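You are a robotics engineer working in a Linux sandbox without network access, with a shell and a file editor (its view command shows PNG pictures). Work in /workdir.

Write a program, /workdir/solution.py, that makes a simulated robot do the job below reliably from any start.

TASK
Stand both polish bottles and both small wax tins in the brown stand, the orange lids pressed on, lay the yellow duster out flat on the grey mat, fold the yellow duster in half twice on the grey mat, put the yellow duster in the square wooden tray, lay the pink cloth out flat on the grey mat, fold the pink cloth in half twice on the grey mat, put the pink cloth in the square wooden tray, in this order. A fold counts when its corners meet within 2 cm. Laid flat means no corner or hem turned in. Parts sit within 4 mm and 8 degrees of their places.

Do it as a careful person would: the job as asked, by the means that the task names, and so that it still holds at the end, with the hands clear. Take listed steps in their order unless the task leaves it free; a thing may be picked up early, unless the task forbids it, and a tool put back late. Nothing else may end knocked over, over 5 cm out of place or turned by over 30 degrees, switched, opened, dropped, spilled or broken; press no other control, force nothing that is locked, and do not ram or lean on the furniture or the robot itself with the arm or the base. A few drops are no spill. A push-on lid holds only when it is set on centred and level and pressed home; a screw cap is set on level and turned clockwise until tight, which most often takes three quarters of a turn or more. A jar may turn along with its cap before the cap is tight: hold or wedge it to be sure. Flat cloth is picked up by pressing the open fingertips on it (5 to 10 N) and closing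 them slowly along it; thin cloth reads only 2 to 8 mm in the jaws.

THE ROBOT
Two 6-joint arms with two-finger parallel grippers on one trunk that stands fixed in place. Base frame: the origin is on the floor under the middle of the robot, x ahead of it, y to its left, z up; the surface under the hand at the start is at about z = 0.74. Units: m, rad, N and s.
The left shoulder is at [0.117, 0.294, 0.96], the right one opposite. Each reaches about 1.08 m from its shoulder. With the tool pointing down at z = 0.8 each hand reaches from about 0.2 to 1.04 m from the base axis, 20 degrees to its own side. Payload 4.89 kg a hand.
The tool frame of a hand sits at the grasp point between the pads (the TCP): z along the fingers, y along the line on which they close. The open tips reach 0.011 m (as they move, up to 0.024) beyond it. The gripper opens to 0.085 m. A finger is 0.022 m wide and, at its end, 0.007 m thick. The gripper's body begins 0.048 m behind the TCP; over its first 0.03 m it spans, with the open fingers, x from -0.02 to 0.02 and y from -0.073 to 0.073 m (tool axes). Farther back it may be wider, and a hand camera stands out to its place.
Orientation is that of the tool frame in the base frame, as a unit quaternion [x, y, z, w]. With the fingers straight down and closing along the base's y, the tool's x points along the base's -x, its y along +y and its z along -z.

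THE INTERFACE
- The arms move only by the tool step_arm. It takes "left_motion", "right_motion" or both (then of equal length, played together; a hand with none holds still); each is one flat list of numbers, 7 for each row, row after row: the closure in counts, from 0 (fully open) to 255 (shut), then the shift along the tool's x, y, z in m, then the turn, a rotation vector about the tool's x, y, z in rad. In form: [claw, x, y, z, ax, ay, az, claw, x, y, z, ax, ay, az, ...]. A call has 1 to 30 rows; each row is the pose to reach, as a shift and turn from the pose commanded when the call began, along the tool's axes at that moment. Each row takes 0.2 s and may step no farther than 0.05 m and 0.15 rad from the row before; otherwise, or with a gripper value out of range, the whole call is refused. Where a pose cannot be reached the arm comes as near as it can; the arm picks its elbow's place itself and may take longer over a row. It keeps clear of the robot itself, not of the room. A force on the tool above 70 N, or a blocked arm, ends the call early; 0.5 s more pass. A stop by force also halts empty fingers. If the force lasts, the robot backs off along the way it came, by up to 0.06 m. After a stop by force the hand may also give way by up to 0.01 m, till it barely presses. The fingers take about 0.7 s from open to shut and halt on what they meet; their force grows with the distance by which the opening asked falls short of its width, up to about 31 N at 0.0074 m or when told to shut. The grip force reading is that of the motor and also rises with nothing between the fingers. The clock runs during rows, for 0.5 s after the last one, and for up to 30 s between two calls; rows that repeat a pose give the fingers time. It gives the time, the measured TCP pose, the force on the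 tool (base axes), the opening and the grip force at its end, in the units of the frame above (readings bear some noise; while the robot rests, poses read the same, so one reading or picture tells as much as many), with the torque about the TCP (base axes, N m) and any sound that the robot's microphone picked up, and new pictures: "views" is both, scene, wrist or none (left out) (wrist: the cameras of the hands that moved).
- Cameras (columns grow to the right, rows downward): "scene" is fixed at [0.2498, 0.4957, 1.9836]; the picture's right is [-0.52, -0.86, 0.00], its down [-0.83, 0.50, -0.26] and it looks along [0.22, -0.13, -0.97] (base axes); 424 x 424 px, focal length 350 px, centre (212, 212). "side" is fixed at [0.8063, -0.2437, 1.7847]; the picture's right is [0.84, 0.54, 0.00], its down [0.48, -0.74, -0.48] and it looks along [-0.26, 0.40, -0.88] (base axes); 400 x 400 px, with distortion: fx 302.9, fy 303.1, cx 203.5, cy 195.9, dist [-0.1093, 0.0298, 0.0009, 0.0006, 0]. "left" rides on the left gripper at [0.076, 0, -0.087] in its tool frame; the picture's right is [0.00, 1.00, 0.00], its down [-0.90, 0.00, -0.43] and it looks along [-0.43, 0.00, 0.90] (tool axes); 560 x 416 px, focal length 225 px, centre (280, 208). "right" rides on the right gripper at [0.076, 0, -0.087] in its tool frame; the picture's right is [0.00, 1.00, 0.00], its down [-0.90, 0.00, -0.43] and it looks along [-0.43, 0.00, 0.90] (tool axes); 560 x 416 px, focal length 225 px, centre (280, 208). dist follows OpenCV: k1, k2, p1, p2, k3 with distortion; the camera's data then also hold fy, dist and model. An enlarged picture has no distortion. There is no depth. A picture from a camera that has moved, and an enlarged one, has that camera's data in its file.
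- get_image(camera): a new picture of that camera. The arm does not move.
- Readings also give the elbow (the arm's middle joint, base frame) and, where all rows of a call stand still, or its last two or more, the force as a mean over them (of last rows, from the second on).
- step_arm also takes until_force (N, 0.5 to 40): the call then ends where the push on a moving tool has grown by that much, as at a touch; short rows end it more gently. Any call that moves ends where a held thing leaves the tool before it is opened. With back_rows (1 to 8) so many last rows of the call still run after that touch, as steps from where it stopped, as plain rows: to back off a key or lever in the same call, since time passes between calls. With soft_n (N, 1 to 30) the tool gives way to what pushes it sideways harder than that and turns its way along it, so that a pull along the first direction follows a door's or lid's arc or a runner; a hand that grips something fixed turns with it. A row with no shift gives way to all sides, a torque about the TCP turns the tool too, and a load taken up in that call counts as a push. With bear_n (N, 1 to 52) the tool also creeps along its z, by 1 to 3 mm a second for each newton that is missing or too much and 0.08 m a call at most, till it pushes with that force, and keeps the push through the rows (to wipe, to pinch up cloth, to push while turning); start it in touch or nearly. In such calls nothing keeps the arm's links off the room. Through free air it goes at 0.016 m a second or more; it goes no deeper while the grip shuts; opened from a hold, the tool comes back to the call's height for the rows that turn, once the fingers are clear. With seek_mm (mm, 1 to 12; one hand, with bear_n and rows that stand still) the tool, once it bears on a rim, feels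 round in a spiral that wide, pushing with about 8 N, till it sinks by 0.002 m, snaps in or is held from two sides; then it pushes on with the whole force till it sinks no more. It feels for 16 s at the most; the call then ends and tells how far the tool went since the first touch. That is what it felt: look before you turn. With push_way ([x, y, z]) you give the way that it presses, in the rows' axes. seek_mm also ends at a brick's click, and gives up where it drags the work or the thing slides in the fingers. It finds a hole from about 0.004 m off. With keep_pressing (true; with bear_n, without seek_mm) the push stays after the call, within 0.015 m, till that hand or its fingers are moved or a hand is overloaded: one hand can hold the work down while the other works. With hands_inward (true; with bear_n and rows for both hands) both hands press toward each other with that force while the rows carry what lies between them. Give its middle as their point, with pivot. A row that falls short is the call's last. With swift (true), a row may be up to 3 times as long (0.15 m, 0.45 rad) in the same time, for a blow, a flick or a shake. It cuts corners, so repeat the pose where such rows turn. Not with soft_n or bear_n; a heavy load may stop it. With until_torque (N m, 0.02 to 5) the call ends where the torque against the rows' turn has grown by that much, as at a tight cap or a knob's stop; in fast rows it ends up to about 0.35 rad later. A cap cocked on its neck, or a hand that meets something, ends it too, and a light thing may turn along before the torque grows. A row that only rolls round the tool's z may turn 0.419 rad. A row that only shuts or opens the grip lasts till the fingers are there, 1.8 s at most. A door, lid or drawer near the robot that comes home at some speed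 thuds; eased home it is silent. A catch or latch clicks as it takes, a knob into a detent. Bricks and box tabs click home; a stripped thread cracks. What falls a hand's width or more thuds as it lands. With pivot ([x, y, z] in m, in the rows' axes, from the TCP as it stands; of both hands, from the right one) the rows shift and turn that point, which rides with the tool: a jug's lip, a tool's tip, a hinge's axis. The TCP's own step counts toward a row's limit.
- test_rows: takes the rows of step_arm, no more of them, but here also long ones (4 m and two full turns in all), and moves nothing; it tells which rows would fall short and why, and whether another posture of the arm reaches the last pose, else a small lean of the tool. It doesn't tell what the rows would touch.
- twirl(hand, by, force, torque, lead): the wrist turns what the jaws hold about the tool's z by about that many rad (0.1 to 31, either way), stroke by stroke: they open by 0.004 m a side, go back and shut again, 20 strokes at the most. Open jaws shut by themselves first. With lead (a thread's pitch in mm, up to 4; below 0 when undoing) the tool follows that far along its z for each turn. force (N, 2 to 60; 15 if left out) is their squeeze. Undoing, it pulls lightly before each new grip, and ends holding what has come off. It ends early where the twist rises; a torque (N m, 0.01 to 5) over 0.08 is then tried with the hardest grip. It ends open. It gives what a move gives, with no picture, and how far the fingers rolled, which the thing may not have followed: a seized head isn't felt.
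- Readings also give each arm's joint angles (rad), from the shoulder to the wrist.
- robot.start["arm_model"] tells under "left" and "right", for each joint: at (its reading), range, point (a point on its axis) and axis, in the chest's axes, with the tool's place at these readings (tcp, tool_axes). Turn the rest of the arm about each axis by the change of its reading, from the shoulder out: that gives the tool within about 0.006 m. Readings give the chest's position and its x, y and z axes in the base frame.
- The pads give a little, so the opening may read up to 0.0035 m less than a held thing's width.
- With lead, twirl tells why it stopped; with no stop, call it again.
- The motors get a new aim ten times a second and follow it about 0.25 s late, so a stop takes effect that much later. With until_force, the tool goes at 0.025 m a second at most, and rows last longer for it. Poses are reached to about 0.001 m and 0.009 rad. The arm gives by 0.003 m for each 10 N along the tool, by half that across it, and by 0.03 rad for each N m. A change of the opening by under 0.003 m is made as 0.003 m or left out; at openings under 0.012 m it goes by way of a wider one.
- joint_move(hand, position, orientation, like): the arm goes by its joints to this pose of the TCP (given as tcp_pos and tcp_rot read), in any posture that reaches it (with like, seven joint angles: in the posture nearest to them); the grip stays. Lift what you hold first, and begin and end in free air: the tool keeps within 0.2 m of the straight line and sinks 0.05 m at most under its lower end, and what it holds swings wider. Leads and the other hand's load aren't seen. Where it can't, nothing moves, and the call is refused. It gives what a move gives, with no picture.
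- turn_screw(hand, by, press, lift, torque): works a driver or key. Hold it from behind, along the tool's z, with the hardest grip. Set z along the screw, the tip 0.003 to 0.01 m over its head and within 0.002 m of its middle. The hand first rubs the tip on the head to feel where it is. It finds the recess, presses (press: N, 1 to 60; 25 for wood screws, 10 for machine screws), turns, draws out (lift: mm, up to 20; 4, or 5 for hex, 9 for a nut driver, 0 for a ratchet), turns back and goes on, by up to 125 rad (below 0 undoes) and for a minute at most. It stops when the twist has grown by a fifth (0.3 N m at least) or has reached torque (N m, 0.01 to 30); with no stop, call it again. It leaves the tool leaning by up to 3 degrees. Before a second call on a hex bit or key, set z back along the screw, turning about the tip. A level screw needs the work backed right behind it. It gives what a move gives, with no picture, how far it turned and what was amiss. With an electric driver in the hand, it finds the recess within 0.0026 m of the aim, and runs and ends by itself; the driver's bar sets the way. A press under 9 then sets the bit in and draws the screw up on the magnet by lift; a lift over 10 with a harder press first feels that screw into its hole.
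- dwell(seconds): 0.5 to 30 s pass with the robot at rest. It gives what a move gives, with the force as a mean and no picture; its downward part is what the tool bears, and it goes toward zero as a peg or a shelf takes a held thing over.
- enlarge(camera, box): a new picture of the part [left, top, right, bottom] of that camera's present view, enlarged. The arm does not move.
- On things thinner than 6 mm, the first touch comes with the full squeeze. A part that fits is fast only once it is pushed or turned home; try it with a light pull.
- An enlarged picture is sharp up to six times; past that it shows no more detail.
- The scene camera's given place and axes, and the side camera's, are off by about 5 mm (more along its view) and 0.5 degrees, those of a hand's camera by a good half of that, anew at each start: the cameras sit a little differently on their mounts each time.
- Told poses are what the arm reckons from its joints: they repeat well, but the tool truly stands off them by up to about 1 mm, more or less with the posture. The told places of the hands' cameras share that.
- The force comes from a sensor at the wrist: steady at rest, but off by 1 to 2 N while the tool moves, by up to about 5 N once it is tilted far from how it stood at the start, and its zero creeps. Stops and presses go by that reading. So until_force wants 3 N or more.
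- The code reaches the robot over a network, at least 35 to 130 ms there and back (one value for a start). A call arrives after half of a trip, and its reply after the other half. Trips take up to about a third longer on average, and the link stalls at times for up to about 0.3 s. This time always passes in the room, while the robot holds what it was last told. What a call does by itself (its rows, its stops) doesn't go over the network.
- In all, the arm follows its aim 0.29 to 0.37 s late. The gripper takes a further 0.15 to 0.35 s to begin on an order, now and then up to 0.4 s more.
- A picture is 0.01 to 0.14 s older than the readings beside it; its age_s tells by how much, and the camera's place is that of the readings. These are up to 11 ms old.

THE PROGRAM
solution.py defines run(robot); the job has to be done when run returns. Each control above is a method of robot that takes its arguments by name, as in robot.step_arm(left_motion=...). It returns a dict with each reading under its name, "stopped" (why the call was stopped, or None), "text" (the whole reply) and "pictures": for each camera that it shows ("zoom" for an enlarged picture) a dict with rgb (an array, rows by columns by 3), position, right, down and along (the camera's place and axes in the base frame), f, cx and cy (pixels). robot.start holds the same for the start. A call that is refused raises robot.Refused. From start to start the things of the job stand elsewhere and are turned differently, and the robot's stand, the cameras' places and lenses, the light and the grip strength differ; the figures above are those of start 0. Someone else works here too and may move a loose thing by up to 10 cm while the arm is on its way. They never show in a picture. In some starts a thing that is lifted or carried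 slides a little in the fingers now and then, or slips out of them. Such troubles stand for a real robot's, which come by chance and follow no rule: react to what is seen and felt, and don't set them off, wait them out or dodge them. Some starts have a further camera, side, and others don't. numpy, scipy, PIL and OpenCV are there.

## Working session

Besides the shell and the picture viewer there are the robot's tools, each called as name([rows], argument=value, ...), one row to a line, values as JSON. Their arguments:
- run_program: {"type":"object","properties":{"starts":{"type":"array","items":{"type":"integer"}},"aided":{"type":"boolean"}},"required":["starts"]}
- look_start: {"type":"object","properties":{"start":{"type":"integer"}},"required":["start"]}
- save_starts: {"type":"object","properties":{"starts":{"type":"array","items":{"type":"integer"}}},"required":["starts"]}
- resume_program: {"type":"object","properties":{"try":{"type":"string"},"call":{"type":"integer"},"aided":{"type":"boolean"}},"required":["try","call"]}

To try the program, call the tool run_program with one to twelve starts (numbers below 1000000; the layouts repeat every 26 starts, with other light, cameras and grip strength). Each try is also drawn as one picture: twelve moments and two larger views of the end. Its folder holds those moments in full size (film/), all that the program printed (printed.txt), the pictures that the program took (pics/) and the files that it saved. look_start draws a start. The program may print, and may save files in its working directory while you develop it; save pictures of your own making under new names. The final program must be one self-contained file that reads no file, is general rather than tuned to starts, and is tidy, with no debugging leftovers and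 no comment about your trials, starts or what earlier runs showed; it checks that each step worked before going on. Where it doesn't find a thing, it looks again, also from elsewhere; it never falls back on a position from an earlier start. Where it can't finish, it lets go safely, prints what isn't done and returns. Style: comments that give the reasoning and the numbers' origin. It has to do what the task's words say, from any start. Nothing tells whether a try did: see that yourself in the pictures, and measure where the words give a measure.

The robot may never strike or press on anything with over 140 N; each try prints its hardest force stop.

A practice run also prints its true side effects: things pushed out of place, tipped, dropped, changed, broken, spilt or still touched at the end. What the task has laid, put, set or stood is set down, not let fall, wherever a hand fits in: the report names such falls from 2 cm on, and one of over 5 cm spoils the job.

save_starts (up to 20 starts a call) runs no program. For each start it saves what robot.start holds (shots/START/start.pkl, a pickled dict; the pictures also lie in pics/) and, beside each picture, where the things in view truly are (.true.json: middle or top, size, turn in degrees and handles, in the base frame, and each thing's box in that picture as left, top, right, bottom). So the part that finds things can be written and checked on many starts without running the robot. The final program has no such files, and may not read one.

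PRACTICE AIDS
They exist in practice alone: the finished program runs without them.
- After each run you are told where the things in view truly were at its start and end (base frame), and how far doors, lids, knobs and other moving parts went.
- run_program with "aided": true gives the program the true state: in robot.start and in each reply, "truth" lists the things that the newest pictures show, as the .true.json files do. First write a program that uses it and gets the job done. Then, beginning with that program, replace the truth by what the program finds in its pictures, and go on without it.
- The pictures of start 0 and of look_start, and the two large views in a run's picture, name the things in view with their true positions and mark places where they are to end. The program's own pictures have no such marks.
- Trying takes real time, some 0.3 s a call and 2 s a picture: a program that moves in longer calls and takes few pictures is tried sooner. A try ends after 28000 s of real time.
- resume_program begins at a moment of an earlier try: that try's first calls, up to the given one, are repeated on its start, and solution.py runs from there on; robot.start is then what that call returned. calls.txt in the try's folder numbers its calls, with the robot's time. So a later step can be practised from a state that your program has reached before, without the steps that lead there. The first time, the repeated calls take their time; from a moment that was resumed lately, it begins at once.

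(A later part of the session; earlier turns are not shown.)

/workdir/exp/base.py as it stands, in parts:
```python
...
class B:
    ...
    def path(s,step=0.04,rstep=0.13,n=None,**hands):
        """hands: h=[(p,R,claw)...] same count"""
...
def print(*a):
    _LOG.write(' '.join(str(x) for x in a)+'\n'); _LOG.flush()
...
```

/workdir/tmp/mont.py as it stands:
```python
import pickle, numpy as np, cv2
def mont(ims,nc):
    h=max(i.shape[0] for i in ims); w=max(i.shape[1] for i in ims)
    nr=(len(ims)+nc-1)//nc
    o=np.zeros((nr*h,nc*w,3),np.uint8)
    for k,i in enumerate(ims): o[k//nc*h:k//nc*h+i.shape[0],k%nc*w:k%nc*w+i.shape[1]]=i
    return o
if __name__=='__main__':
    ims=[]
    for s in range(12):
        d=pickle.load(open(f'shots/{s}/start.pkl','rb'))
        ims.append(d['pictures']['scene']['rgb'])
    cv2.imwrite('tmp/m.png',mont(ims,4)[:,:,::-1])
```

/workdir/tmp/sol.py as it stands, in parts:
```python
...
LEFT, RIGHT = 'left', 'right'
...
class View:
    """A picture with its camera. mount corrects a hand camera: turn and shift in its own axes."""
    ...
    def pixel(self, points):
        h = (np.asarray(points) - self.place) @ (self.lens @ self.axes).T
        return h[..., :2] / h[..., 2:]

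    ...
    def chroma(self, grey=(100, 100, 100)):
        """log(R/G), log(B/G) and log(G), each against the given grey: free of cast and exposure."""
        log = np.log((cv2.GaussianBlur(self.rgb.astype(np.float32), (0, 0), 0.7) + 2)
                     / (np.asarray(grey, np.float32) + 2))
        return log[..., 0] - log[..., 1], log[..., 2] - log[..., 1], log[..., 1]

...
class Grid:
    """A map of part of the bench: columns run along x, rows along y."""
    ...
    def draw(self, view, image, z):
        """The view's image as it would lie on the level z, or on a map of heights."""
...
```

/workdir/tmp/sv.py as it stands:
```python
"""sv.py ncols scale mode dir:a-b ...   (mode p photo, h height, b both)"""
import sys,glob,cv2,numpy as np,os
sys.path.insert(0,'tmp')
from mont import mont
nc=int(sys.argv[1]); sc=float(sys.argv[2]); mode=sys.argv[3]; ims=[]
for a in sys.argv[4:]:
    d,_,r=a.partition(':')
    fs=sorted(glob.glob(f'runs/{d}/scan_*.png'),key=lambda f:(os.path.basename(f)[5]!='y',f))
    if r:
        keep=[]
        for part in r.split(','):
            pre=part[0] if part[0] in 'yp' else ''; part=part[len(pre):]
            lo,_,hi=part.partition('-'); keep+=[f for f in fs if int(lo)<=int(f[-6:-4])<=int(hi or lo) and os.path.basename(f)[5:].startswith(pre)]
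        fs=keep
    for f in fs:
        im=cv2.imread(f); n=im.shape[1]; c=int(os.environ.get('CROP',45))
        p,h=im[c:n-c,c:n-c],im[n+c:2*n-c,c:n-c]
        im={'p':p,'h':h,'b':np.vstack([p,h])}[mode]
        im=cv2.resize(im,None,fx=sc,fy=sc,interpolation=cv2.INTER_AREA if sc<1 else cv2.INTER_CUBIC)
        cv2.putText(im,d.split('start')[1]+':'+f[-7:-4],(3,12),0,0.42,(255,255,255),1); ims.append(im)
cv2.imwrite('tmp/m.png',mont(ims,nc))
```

View /workdir/tmp/m.png

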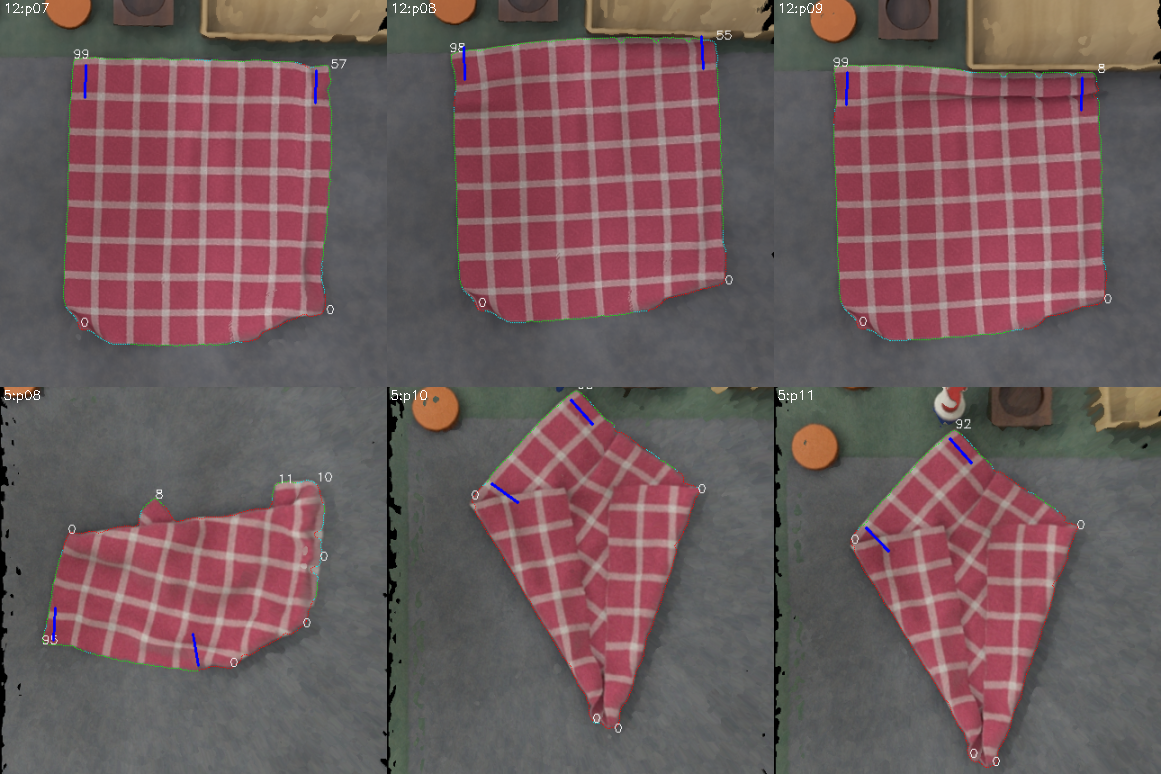

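```bash
cd /workdir && python3 - <<'E'
import glob,re,collections,pickle,numpy as np
c=collections.defaultdict(list)
for f in glob.glob('runs/01[34]_*/log.txt'):
    for l in open(f):
        if l.startswith('  lifted'):
            for g,F in re.findall(r'\(([\d.]+), ([\d.]+)\)',l): c[float(g)].append(float(F))
for g in sorted(c): print(g,len(c[g]),sorted(c[g])[::max(1,len(c[g])//8)])
for f in sorted(glob.glob('runs/01[34]_*/scan_*.pkl')):
    t=pickle.load(open(f,'rb'))['truth']
    if t and t['lies_open']>=0.97:
        p=np.array(t['own_corners']); print(f[5:],t['lies_open'],np.round(np.linalg.norm(p-np.roll(p,-1,0),axis=1),3),p[:,2])
E
for s in 7 18 23 33; do awk '/^FOLD1/,0' runs/014_start$s/log.txt | grep -E "FOLD|TRANS|lifted|^scan|TRAY" | sed 's/np.float64//g; s/array//g' | cut -c1-330; done
```

```text
0.0 14 [0.0, 21.2, 21.4, 22.0, 22.2, 22.3, 22.5, 23.0, 23.4, 26.3, 28.0, 28.0, 28.3, 32.3]
0.0005 1 [35.6]
0.0007 3 [0.0, 0.1, 25.5]
0.0008 1 [0.2]
0.0009 1 [0.0]
0.0012 4 [26.1, 27.7, 34.8, 35.5]
0.0015 1 [29.9]
0.0016 6 [26.4, 26.5, 26.8, 27.7, 28.9, 35.8]
0.0017 3 [5.6, 27.9, 39.6]
0.0019 11 [6.5, 12.2, 25.8, 32.9, 33.5, 34.9, 34.9, 35.2, 35.4, 35.8, 36.1]
0.002 6 [3.6, 26.5, 27.9, 28.0, 28.5, 28.8]
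0.0021 13 [3.0, 7.5, 25.9, 27.2, 27.8, 27.9, 27.9, 29.9, 29.9, 30.0, 34.2, 34.6, 35.1]
0.0022 1 [3.8]
0.0023 34 [2.5, 4.7, 5.0, 6.2, 7.4, 8.4, 13.9, 26.0, 29.0]
0.0024 12 [3.4, 4.4, 5.6, 6.6, 7.6, 8.1, 11.0, 12.8, 27.6, 27.6, 27.9, 27.9]
0.0025 6 [3.0, 3.7, 5.1, 6.3, 30.2, 30.2]
0.0026 3 [3.3, 5.9, 6.1]
0.0027 17 [2.6, 3.0, 3.8, 4.4, 5.2, 5.5, 6.6, 8.0, 10.2]
0.0028 17 [2.2, 4.0, 4.2, 4.7, 5.4, 5.9, 6.8, 7.1, 42.6]
0.0029 21 [3.1, 3.7, 4.3, 4.6, 5.5, 6.5, 6.5, 7.6, 8.4, 9.3, 33.3]
0.003 2 [3.5, 32.9]
0.0031 1 [35.5]
0.0032 12 [2.4, 3.2, 3.3, 4.1, 4.5, 6.5, 6.6, 6.7, 8.9, 9.1, 32.8, 42.8]
0.0033 1 [2.9]
0.0035 2 [7.8, 27.6]
0.0036 3 [3.1, 6.1, 28.0]
0.0037 2 [3.5, 13.5]
0.0039 3 [9.3, 25.6, 25.8]
0.004 3 [6.5, 10.3, 28.1]
0.0041 1 [11.1]
0.0042 2 [5.4, 32.9]
0.0043 1 [27.6]
0.0044 2 [25.9, 43.0]
0.0052 1 [3.4]
0.0063 2 [9.9, 11.9]
0.0064 1 [23.0]
0.0068 3 [10.0, 11.4, 29.1]
0.0097 1 [21.2]
014_start18/scan_y07.pkl 0.98 [0.285 0.307 0.288 0.316] [0.745 0.745 0.753 0.747]
014_start18/scan_y08.pkl 1.0 [0.288 0.308 0.285 0.317] [0.745 0.744 0.753 0.747]
014_start23/scan_y06.pkl 0.99 [0.283 0.307 0.289 0.316] [0.743 0.743 0.743 0.743]
014_start23/scan_y07.pkl 0.98 [0.279 0.297 0.28  0.3  ] [0.743 0.743 0.743 0.743]
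014_start23/scan_y09.pkl 0.98 [0.262 0.286 0.28  0.293] [0.745 0.749 0.743 0.743]
014_start3/scan_p09.pkl 0.97 [0.29  0.305 0.286 0.307] [0.743 0.745 0.743 0.743]
014_start7/scan_y07.pkl 0.97 [0.274 0.31  0.278 0.306] [0.743 0.762 0.743 0.743]
014_start7/scan_y08.pkl 0.98 [0.285 0.309 0.291 0.311] [0.743 0.762 0.743 0.743]
014_start7/scan_y12.pkl 1.0 [0.279 0.309 0.296 0.314] [0.743 0.762 0.743 0.743]
FOLD1 ((0.012256914811580533), ([1., 0.]), 0)
  lifted 525.1 [(0.0029, 4.3), (0.0029, 6.5)]
scan 13 549.2 1555 area 0.0463 [0.02, 0.1, 0.16, 0.93] (0.5, [[0.481, 0.157, 0.743], [0.48, 0.148, 0.764], [0.471, -0.158, 0.745], [0.481, -0.157, 0.743]])
FOLD2 ((-0.027870472915933142), ([ 0., -1.]), 0.4)
  lifted 562.8 [(0.0043, 27.6), (0.0035, 27.6)]
scan 14 584.0 1708 area 0.0243 [0.01, 0.0, 0.04, 0.03, 0.0] (0.27, [[0.508, 0.06, 0.744], [0.509, 0.045, 0.766], [0.48, 0.025, 0.746], [0.505, 0.056, 0.743]])
TRANSFER 1 [ 0.5694 -0.0211  0.742  -0.0235  0.     -0.    ]
  lifted 599.7 [(0.0064, 23.0)]
TRAY [{'name': 'yellow duster', 'centre': [0.835, -0.409, 0.76], 'corners': [[0.762, -0.352, 0.748], [0.763, -0.467, 0.749], [0.91, -0.479, 0.75], [0.897, -0.328, 0.761]], 'top_z': 0.789, 'own_corners': [[0.762, -0.352, 0.748], [0.774, -0.339, 0.766], [0.765, -0.427, 0.748], [0.773, -0.375, 0.748]], 'lies_open': 0.22}]
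FOLD1 ((-0.023871442779411778), ([1., 0.]), 0)
  lifted 520.8 [(0.0027, 8.0), (0.0027, 5.4)]
scan 13 544.3 1496 area 0.0495 [0.18, 0.05, 1.0, 0.99] (0.54, [[0.514, 0.441, 0.745], [0.577, 0.433, 0.743], [0.558, 0.125, 0.743], [0.516, 0.129, 0.747]])
FOLD2 ((-0.0010009128440806592), ([0., 1.]), 0.4)
  lifted 562.1 [(0.003, 32.9), (0.0027, 4.9)]
scan 14 584.6 1662 area 0.0266 [0.0, 0.0, 0.0, 0.0, 0.98, 0.0] (0.31, [[0.551, 0.197, 0.743], [0.607, 0.179, 0.745], [0.6, 0.161, 0.743], [0.537, 0.191, 0.743]])
TRANSFER 0 [0.6233 0.2548 0.742  1.5475 0.     0.    ]
  lifted 602.0 [(0.0042, 32.9)]
TRAY [{'name': 'yellow duster', 'centre': [0.887, -0.053, 0.758], 'corners': [[0.815, -0.134, 0.748], [0.949, -0.138, 0.767], [0.961, 0.01, 0.757], [0.817, 0.035, 0.748]], 'top_z': 0.785, 'own_corners': [[0.778, -0.037, 0.748], [0.867, -0.126, 0.751], [0.877, -0.149, 0.749], [0.815, -0.134, 0.748]], 'lies_open': 0.26}]
FOLD1 ((0.0317903640904984), ([1., 0.]), 0)
  lifted 501.4 [(0.0024, 27.6), (0.0028, 3.6)]
scan 13 525.4 1535 area 0.0427 [0.44, 0.03, 0.0, 0.0, 0.0] (0.48, [[0.591, 0.163, 0.747], [0.544, 0.14, 0.762], [0.547, -0.163, 0.762], [0.566, -0.149, 0.746]])
FOLD2 ((-0.07129761844575278), ([ 0., -1.]), 0.4)
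  lifted 542.3 [(0.004, 10.3), (0.0052, 3.4)]
scan 14 565.1 1693 area 0.0230 [0.0, 0.01, 0.0, 0.0, 0.0, 0.0] (0.27, [[0.625, 0.078, 0.743], [0.579, 0.062, 0.767], [0.555, 0.042, 0.743], [0.587, 0.025, 0.75]])
TRANSFER 0 [ 0.6295 -0.011   0.742   1.5511  0.      0.    ]
  lifted 582.9 [(0.0036, 28.0)]
TRAY [{'name': 'yellow duster', 'centre': [0.892, -0.388, 0.766], 'corners': [[0.844, -0.286, 0.756], [0.823, -0.445, 0.773], [0.956, -0.425, 0.748], [0.961, -0.296, 0.748]], 'top_z': 0.815, 'own_corners': [[0.892, -0.271, 0.748], [0.842, -0.295, 0.766], [0.847, -0.457, 0.748], [0.86, -0.423, 0.748]], 'lies_open': 0.23}]
FOLD1 ((-0.04656061541094192), ([1., 0.]), 0)
  lifted 497.5 [(0.0023, 25.8), (0.0023, 26.0)]
scan 13 522.0 1642 area 0.0478 [0.0, 0.0, 0.0, 0.48, 0.58] (0.53, [[0.501, -0.163, 0.743], [0.464, -0.147, 0.743], [0.477, 0.168, 0.743], [0.488, 0.149, 0.743]])
FOLD2 ((0.08841429422062408), ([0., 1.]), 0.2)
  lifted 549.5 [(0.0039, 25.8), (0.0028, 4.2)]
scan 14 575.7 1824 area 0.0281 [0.23, 0.0, 0.0, 0.01, 0.11, 0.0] (0.32, [[0.585, -0.131, 0.746], [0.528, -0.095, 0.743], [0.488, -0.082, 0.743], [0.584, -0.106, 0.743]])
TRANSFER 0 [ 0.5782 -0.0284  0.742   1.5865 -0.      0.    ]
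  lifted 592.9 [(0.0097, 21.2)]
TRAY [{'name': 'yellow duster', 'centre': [0.836, -0.376, 0.76], 'corners': [[0.755, -0.421, 0.748], [0.888, -0.487, 0.748], [0.897, -0.301, 0.752], [0.794, -0.284, 0.779]], 'top_z': 0.797, 'own_corners': [[0.794, -0.456, 0.748], [0.794, -0.445, 0.752], [0.755, -0.421, 0.748], [0.769, -0.351, 0.748]], 'lies_open': 0.29}]
```

```bash
cd /workdir; CROP=20 python3 tmp/sv.py 6 0.5 p 014_start13:1-12 014_start33:1-12
```

```text
(no output)
```

View /workdir/tmp/m.png

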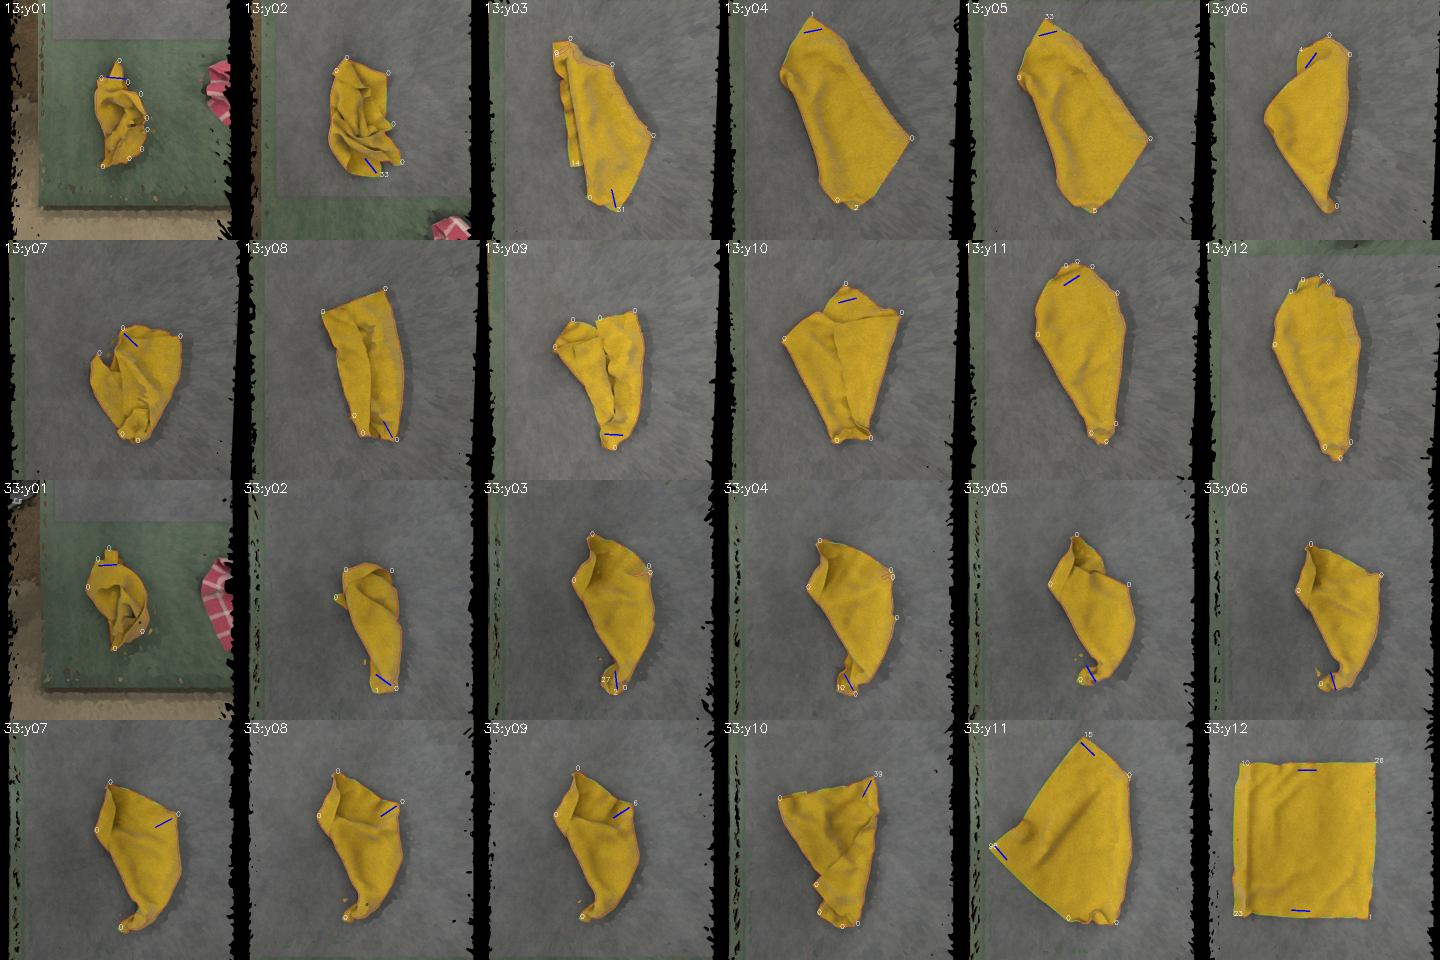

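```bash
cd /workdir && grep -h "!!" runs/01[34]_*/log.txt | grep -v "stops so far" | cut -c1-230 | sed 's/!! [0-9.]* //' | sort | uniq -c | sort -rn | head -30; cat exp/s1.py; ls runs/008_*; ls runs/014_start7/pics | tail -8; grep -B3 -A2 "fell short" runs/014_start18/log.txt | cut -c1-250
```

```text
      2   ['stopped in row 4 (left hand): the held thing left the tool; the commanded pose is now the measured one']
      2   ['right hand out of reach, approached as far as the arm can: row 2 (row 2: joint 3 at its end (1 is at the shoulder); short by 0.031 m and 0.0 rad)']
      2   ['right hand out of reach, approached as far as the arm can: row 1 (row 1: joint 3 at its end (1 is at the shoulder); short by 0.02 m and 0.0 rad)']
      1   ['stopped in row 4 (right hand): the held thing left the tool; the commanded pose is now the measured one']
      1   ['stopped in row 28 (left hand): the held thing left the tool; the commanded pose is now the measured one']
      1   ['stopped in row 2 (right hand): the held thing left the tool; the commanded pose is now the measured one']
      1   ['stopped in row 16 (left hand): the held thing left the tool; the commanded pose is now the measured one']
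      1   ['right hand out of reach, approached as far as the arm can: row 5 (row 5: joint 3 at its end (1 is at the shoulder); short by 0.01 m and 0.0 rad)']
      1   ['right hand out of reach, approached as far as the arm can: row 5 (row 5: joint 3 at its end (1 is at the shoulder); short by 0.005 m and 0.0 rad)']
      1   ['right hand out of reach, approached as far as the arm can: row 4 (row 4: joint 3 at its end (1 is at the shoulder); short by 0.002 m and 0.0 rad)']
      1   ['right hand out of reach, approached as far as the arm can: row 2 (row 2: joint 3 at its end (1 is at the shoulder); short by 0.025 m and 0.0 rad)']
      1   ['right hand out of reach, approached as far as the arm can: row 1 (row 1: joint 3 at its end (1 is at the shoulder); short by 0.01 m and 0.0 rad)']
      1   ['left hand out of reach, approached as far as the arm can: row 9 (row 9: the arm would meet the other arm; short by 0.025 m and 0.07 rad)']


def run(robot):
    rig = Rig(robot)
    truth = {}
    for t in robot.start['truth']:
        truth.setdefault(t['name'], []).append(t)
    rig.survey()
    note('surveyed', rig.state['time'], time.time() - _T0, rig.mat, truth['grey mat'], rig.grey)
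    note(rig.state['text'])
    rig.travel({LEFT: rig.park(LEFT)})
    out = []
    for c, h in (((-0.16, -0.40), 0.40), ((-0.015, -0.411), 0.35), ((0.18, -0.415), 0.40)):
        c = rig.mat + c
        for off in ((0, 0.06), (0, -0.06)):
            try:
                rig.travel({RIGHT: rig.vantage(RIGHT, c, h, heading(RIGHT, c), off)}, hold=2)
            except Trouble as e:
                note('trouble', e); continue
            v = rig.look(RIGHT); tr = rig.truth
            z = rig.look_at(RIGHT, c, 0.17)
            note('enlarge truth', rig.truth is not None)
            out.append((v.picture, z.picture, tr))
    pickle.dump(dict(out=out, mount=rig.mount, grey=rig.grey, mat=rig.mat, truth=robot.start['truth']), open('rigid.pkl', 'wb'))
    note('end', rig.state['time'], time.time() - _T0)
runs/008_start0:
cal_left.pkl
cal_right.pkl
calls.txt
film
film.png
log.txt
pics
printed.txt
rigid.pkl
solution.py

runs/008_start19:
cal_left.pkl
cal_right.pkl
calls.txt
film
film.png
log.txt
pics
printed.txt
rigid.pkl
solution.py

runs/008_start2:
cal_left.pkl
cal_right.pkl
calls.txt
film
film.png
log.txt
pics
printed.txt
rigid.pkl
solution.py

runs/008_start4:
cal_left.pkl
cal_right.pkl
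calls.txt
film
film.png
log.txt
pics
printed.txt
rigid.pkl
solution.py

runs/008_start6:
cal_left.pkl
cal_right.pkl
calls.txt
film
film.png
log.txt
pics
printed.txt
rigid.pkl
solution.py

runs/008_start7:
cal_left.pkl
cal_right.pkl
calls.txt
film
film.png
log.txt
pics
printed.txt
rigid.pkl
solution.py
352_zoom.json
352_zoom.png
362_right.json
362_right.png
363_side.json
363_side.png
369_right.json
369_right.png
  dragged [array([-2.4, -0.4,  5.5]), array([0.3, 0.3, 2.2])]
  !! 328.3 ['right hand out of reach, approached as far as the arm can: row 1 (row 1: joint 3 at its end (1 is at the shoulder); short by 0.02 m and 0.0 rad)']
  !! 329.4 ['right hand out of reach, approached as far as the arm can: row 2 (row 2: joint 3 at its end (1 is at the shoulder); short by 0.031 m and 0.0 rad)']
TROUBLE a hand fell short of its pose
scan 8 346.8 993 area 0.0916 [0.81, 0.95, 0.36, 0.1] (1.0, [[0.827, 0.442, 0.745], [0.539, 0.441, 0.744], [0.53, 0.133, 0.753], [0.815, 0.125, 0.747]])
  hems False [(0.304, np.float64(0.008), np.float64(0.008), array([0.4, 0.1])), (0.283, np.float64(0.003), np.float64(0.0057), array([0.1, 0.8])), (0.313, np.float64(0.004), np.float64(0.0056), array([0.8, 0.9])), (0.285, np.float64(0.004), np.float6
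--
  dragged [array([-1.9, -0.1,  5.3]), array([-0.9,  0.9,  2.2])]
  !! 401.4 ['right hand out of reach, approached as far as the arm can: row 1 (row 1: joint 3 at its end (1 is at the shoulder); short by 0.02 m and 0.0 rad)']
  !! 402.6 ['right hand out of reach, approached as far as the arm can: row 2 (row 2: joint 3 at its end (1 is at the shoulder); short by 0.031 m and 0.0 rad)']
TROUBLE a hand fell short of its pose
scan 10 419.9 1172 area 0.0819 [1.0, 0.93, 0.07, 0.25] (0.89, [[0.849, 0.42, 0.745], [0.637, 0.417, 0.744], [0.591, 0.117, 0.748], [0.828, 0.104, 0.743]])
  hems False [(0.311, np.float64(0.008), np.float64(0.015), array([0.1, 0.2])), (0.26, np.float64(0.003), np.float64(0.0078), array([0.2, 1. ])), (0.314, np.float64(0.001), np.float64(0.0059), array([1. , 0.9])), (0.248, np.float64(0.003), np.float64
```

```bash
cd /workdir && cat > tmp/t10.py <<'E'
import sys,glob,pickle; sys.path.insert(0,'tmp')
from sol import *
from mont import mont
ims=[]
for f in sorted(glob.glob('runs/008_*/rigid.pkl')):
    d=pickle.load(open(f,'rb'))
    p,z,tr=d['out'][-1]
    v=View(z,d['mount'][RIGHT]); t=[t for t in tr if 'tray' in t['name']][0]
    print(f,d['mat'],t)
    g=Grid(d['mat']+[0.18,-0.415],0.2,0.001)
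    ims.append(g.draw(v,v.rgb,0.775)[:,:,::-1])
    r,b,l=v.chroma(d['grey'][RIGHT])
    for name,off in (('floor',(0,0)),('rim',(-0.122,0)),('bench',(-0.15,0.06)),('behind',(0.145,0))):
        px=v.pixel(np.r_[np.array(t['centre'][:2])+off,0.775]).astype(int)
        px=np.clip(px,2,[555,410]); print('   ',name,[round(float(np.median(c[px[1]-1:px[1]+2,px[0]-1:px[0]+2])),2) for c in (r,b,l)],end='')
    print()
cv2.imwrite('tmp/m.png',mont(ims,3))
E
python3 tmp/t10.py
```

```text
runs/008_start0/rigid.pkl [0.604 0.406] {'name': 'cloth tray', 'top': [0.791, -0.004, 0.747], 'size': [0.236, 0.231], 'yaw': -91.0}Traceback (most recent call last):
  File "/workdir/tmp/t10.py", line 14, in <module>
    px=v.pixel(np.r_[np.array(t['centre'][:2])+off,0.775]).astype(int)
                              ~^^^^^^^^^^
KeyError: 'centre'
```

View /workdir/tmp/m.png

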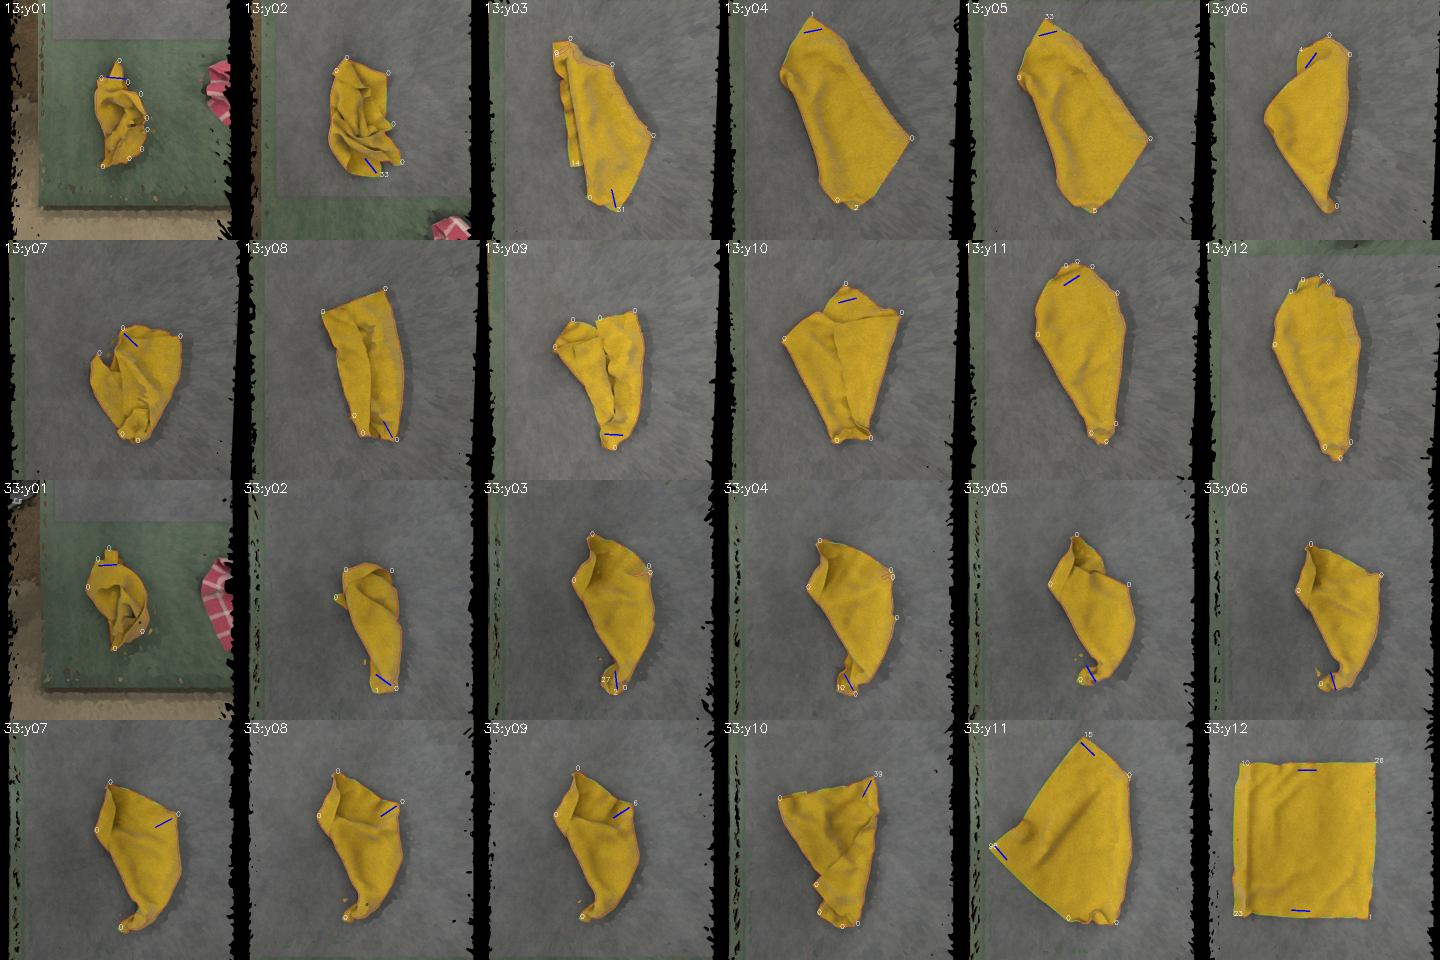

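```bash
cd /workdir && sed -i "s/t\['centre'\]/t['top']/" tmp/t10.py && python3 tmp/t10.py
```

```text
runs/008_start0/rigid.pkl [0.604 0.406] {'name': 'cloth tray', 'top': [0.791, -0.004, 0.747], 'size': [0.236, 0.231], 'yaw': -91.0}
    floor [0.16, -0.37, 0.35]    rim [0.13, -0.29, 0.3]    bench [-0.11, -0.15, -0.33]    behind [0.03, -0.09, -0.22]
runs/008_start19/rigid.pkl [0.508 0.354] {'name': 'cloth tray', 'top': [0.687, -0.065, 0.747], 'size': [0.236, 0.231], 'yaw': -93.0}
    floor [0.15, -0.36, 0.41]    rim [0.08, -0.24, 0.08]    bench [-0.13, -0.13, -0.45]    behind [0.05, -0.09, -0.32]
runs/008_start2/rigid.pkl [0.556 0.506] {'name': 'cloth tray', 'top': [0.736, 0.096, 0.747], 'size': [0.236, 0.231], 'yaw': -96.0}
    floor [0.16, -0.35, 0.4]    rim [0.14, -0.29, 0.49]    bench [-0.12, -0.13, -0.49]    behind [0.04, -0.1, -0.44]
runs/008_start4/rigid.pkl [0.856 0.006] {'name': 'cloth tray', 'top': [1.027, -0.394, 0.747], 'size': [0.236, 0.231], 'yaw': -89.0}
    floor [0.15, -0.35, 0.46]    rim [0.15, -0.34, 0.44]    bench [-0.09, -0.13, -0.49]    behind [0.02, -0.08, -0.04]
runs/008_start6/rigid.pkl [0.708 0.406] {'name': 'cloth tray', 'top': [0.894, -0.032, 0.747], 'size': [0.236, 0.231], 'yaw': -89.0}
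    floor [0.16, -0.33, 0.39]    rim [0.16, -0.3, 0.42]    bench [-0.1, -0.14, -0.35]    behind [0.03, -0.08, -0.05]
runs/008_start7/rigid.pkl [0.656 0.002] {'name': 'cloth tray', 'top': [0.836, -0.401, 0.747], 'size': [0.236, 0.231], 'yaw': -89.0}
    floor [0.17, -0.35, 0.32]    rim [0.12, -0.27, 0.23]    bench [-0.12, -0.14, -0.47]    behind [0.05, -0.06, -0.55]
```

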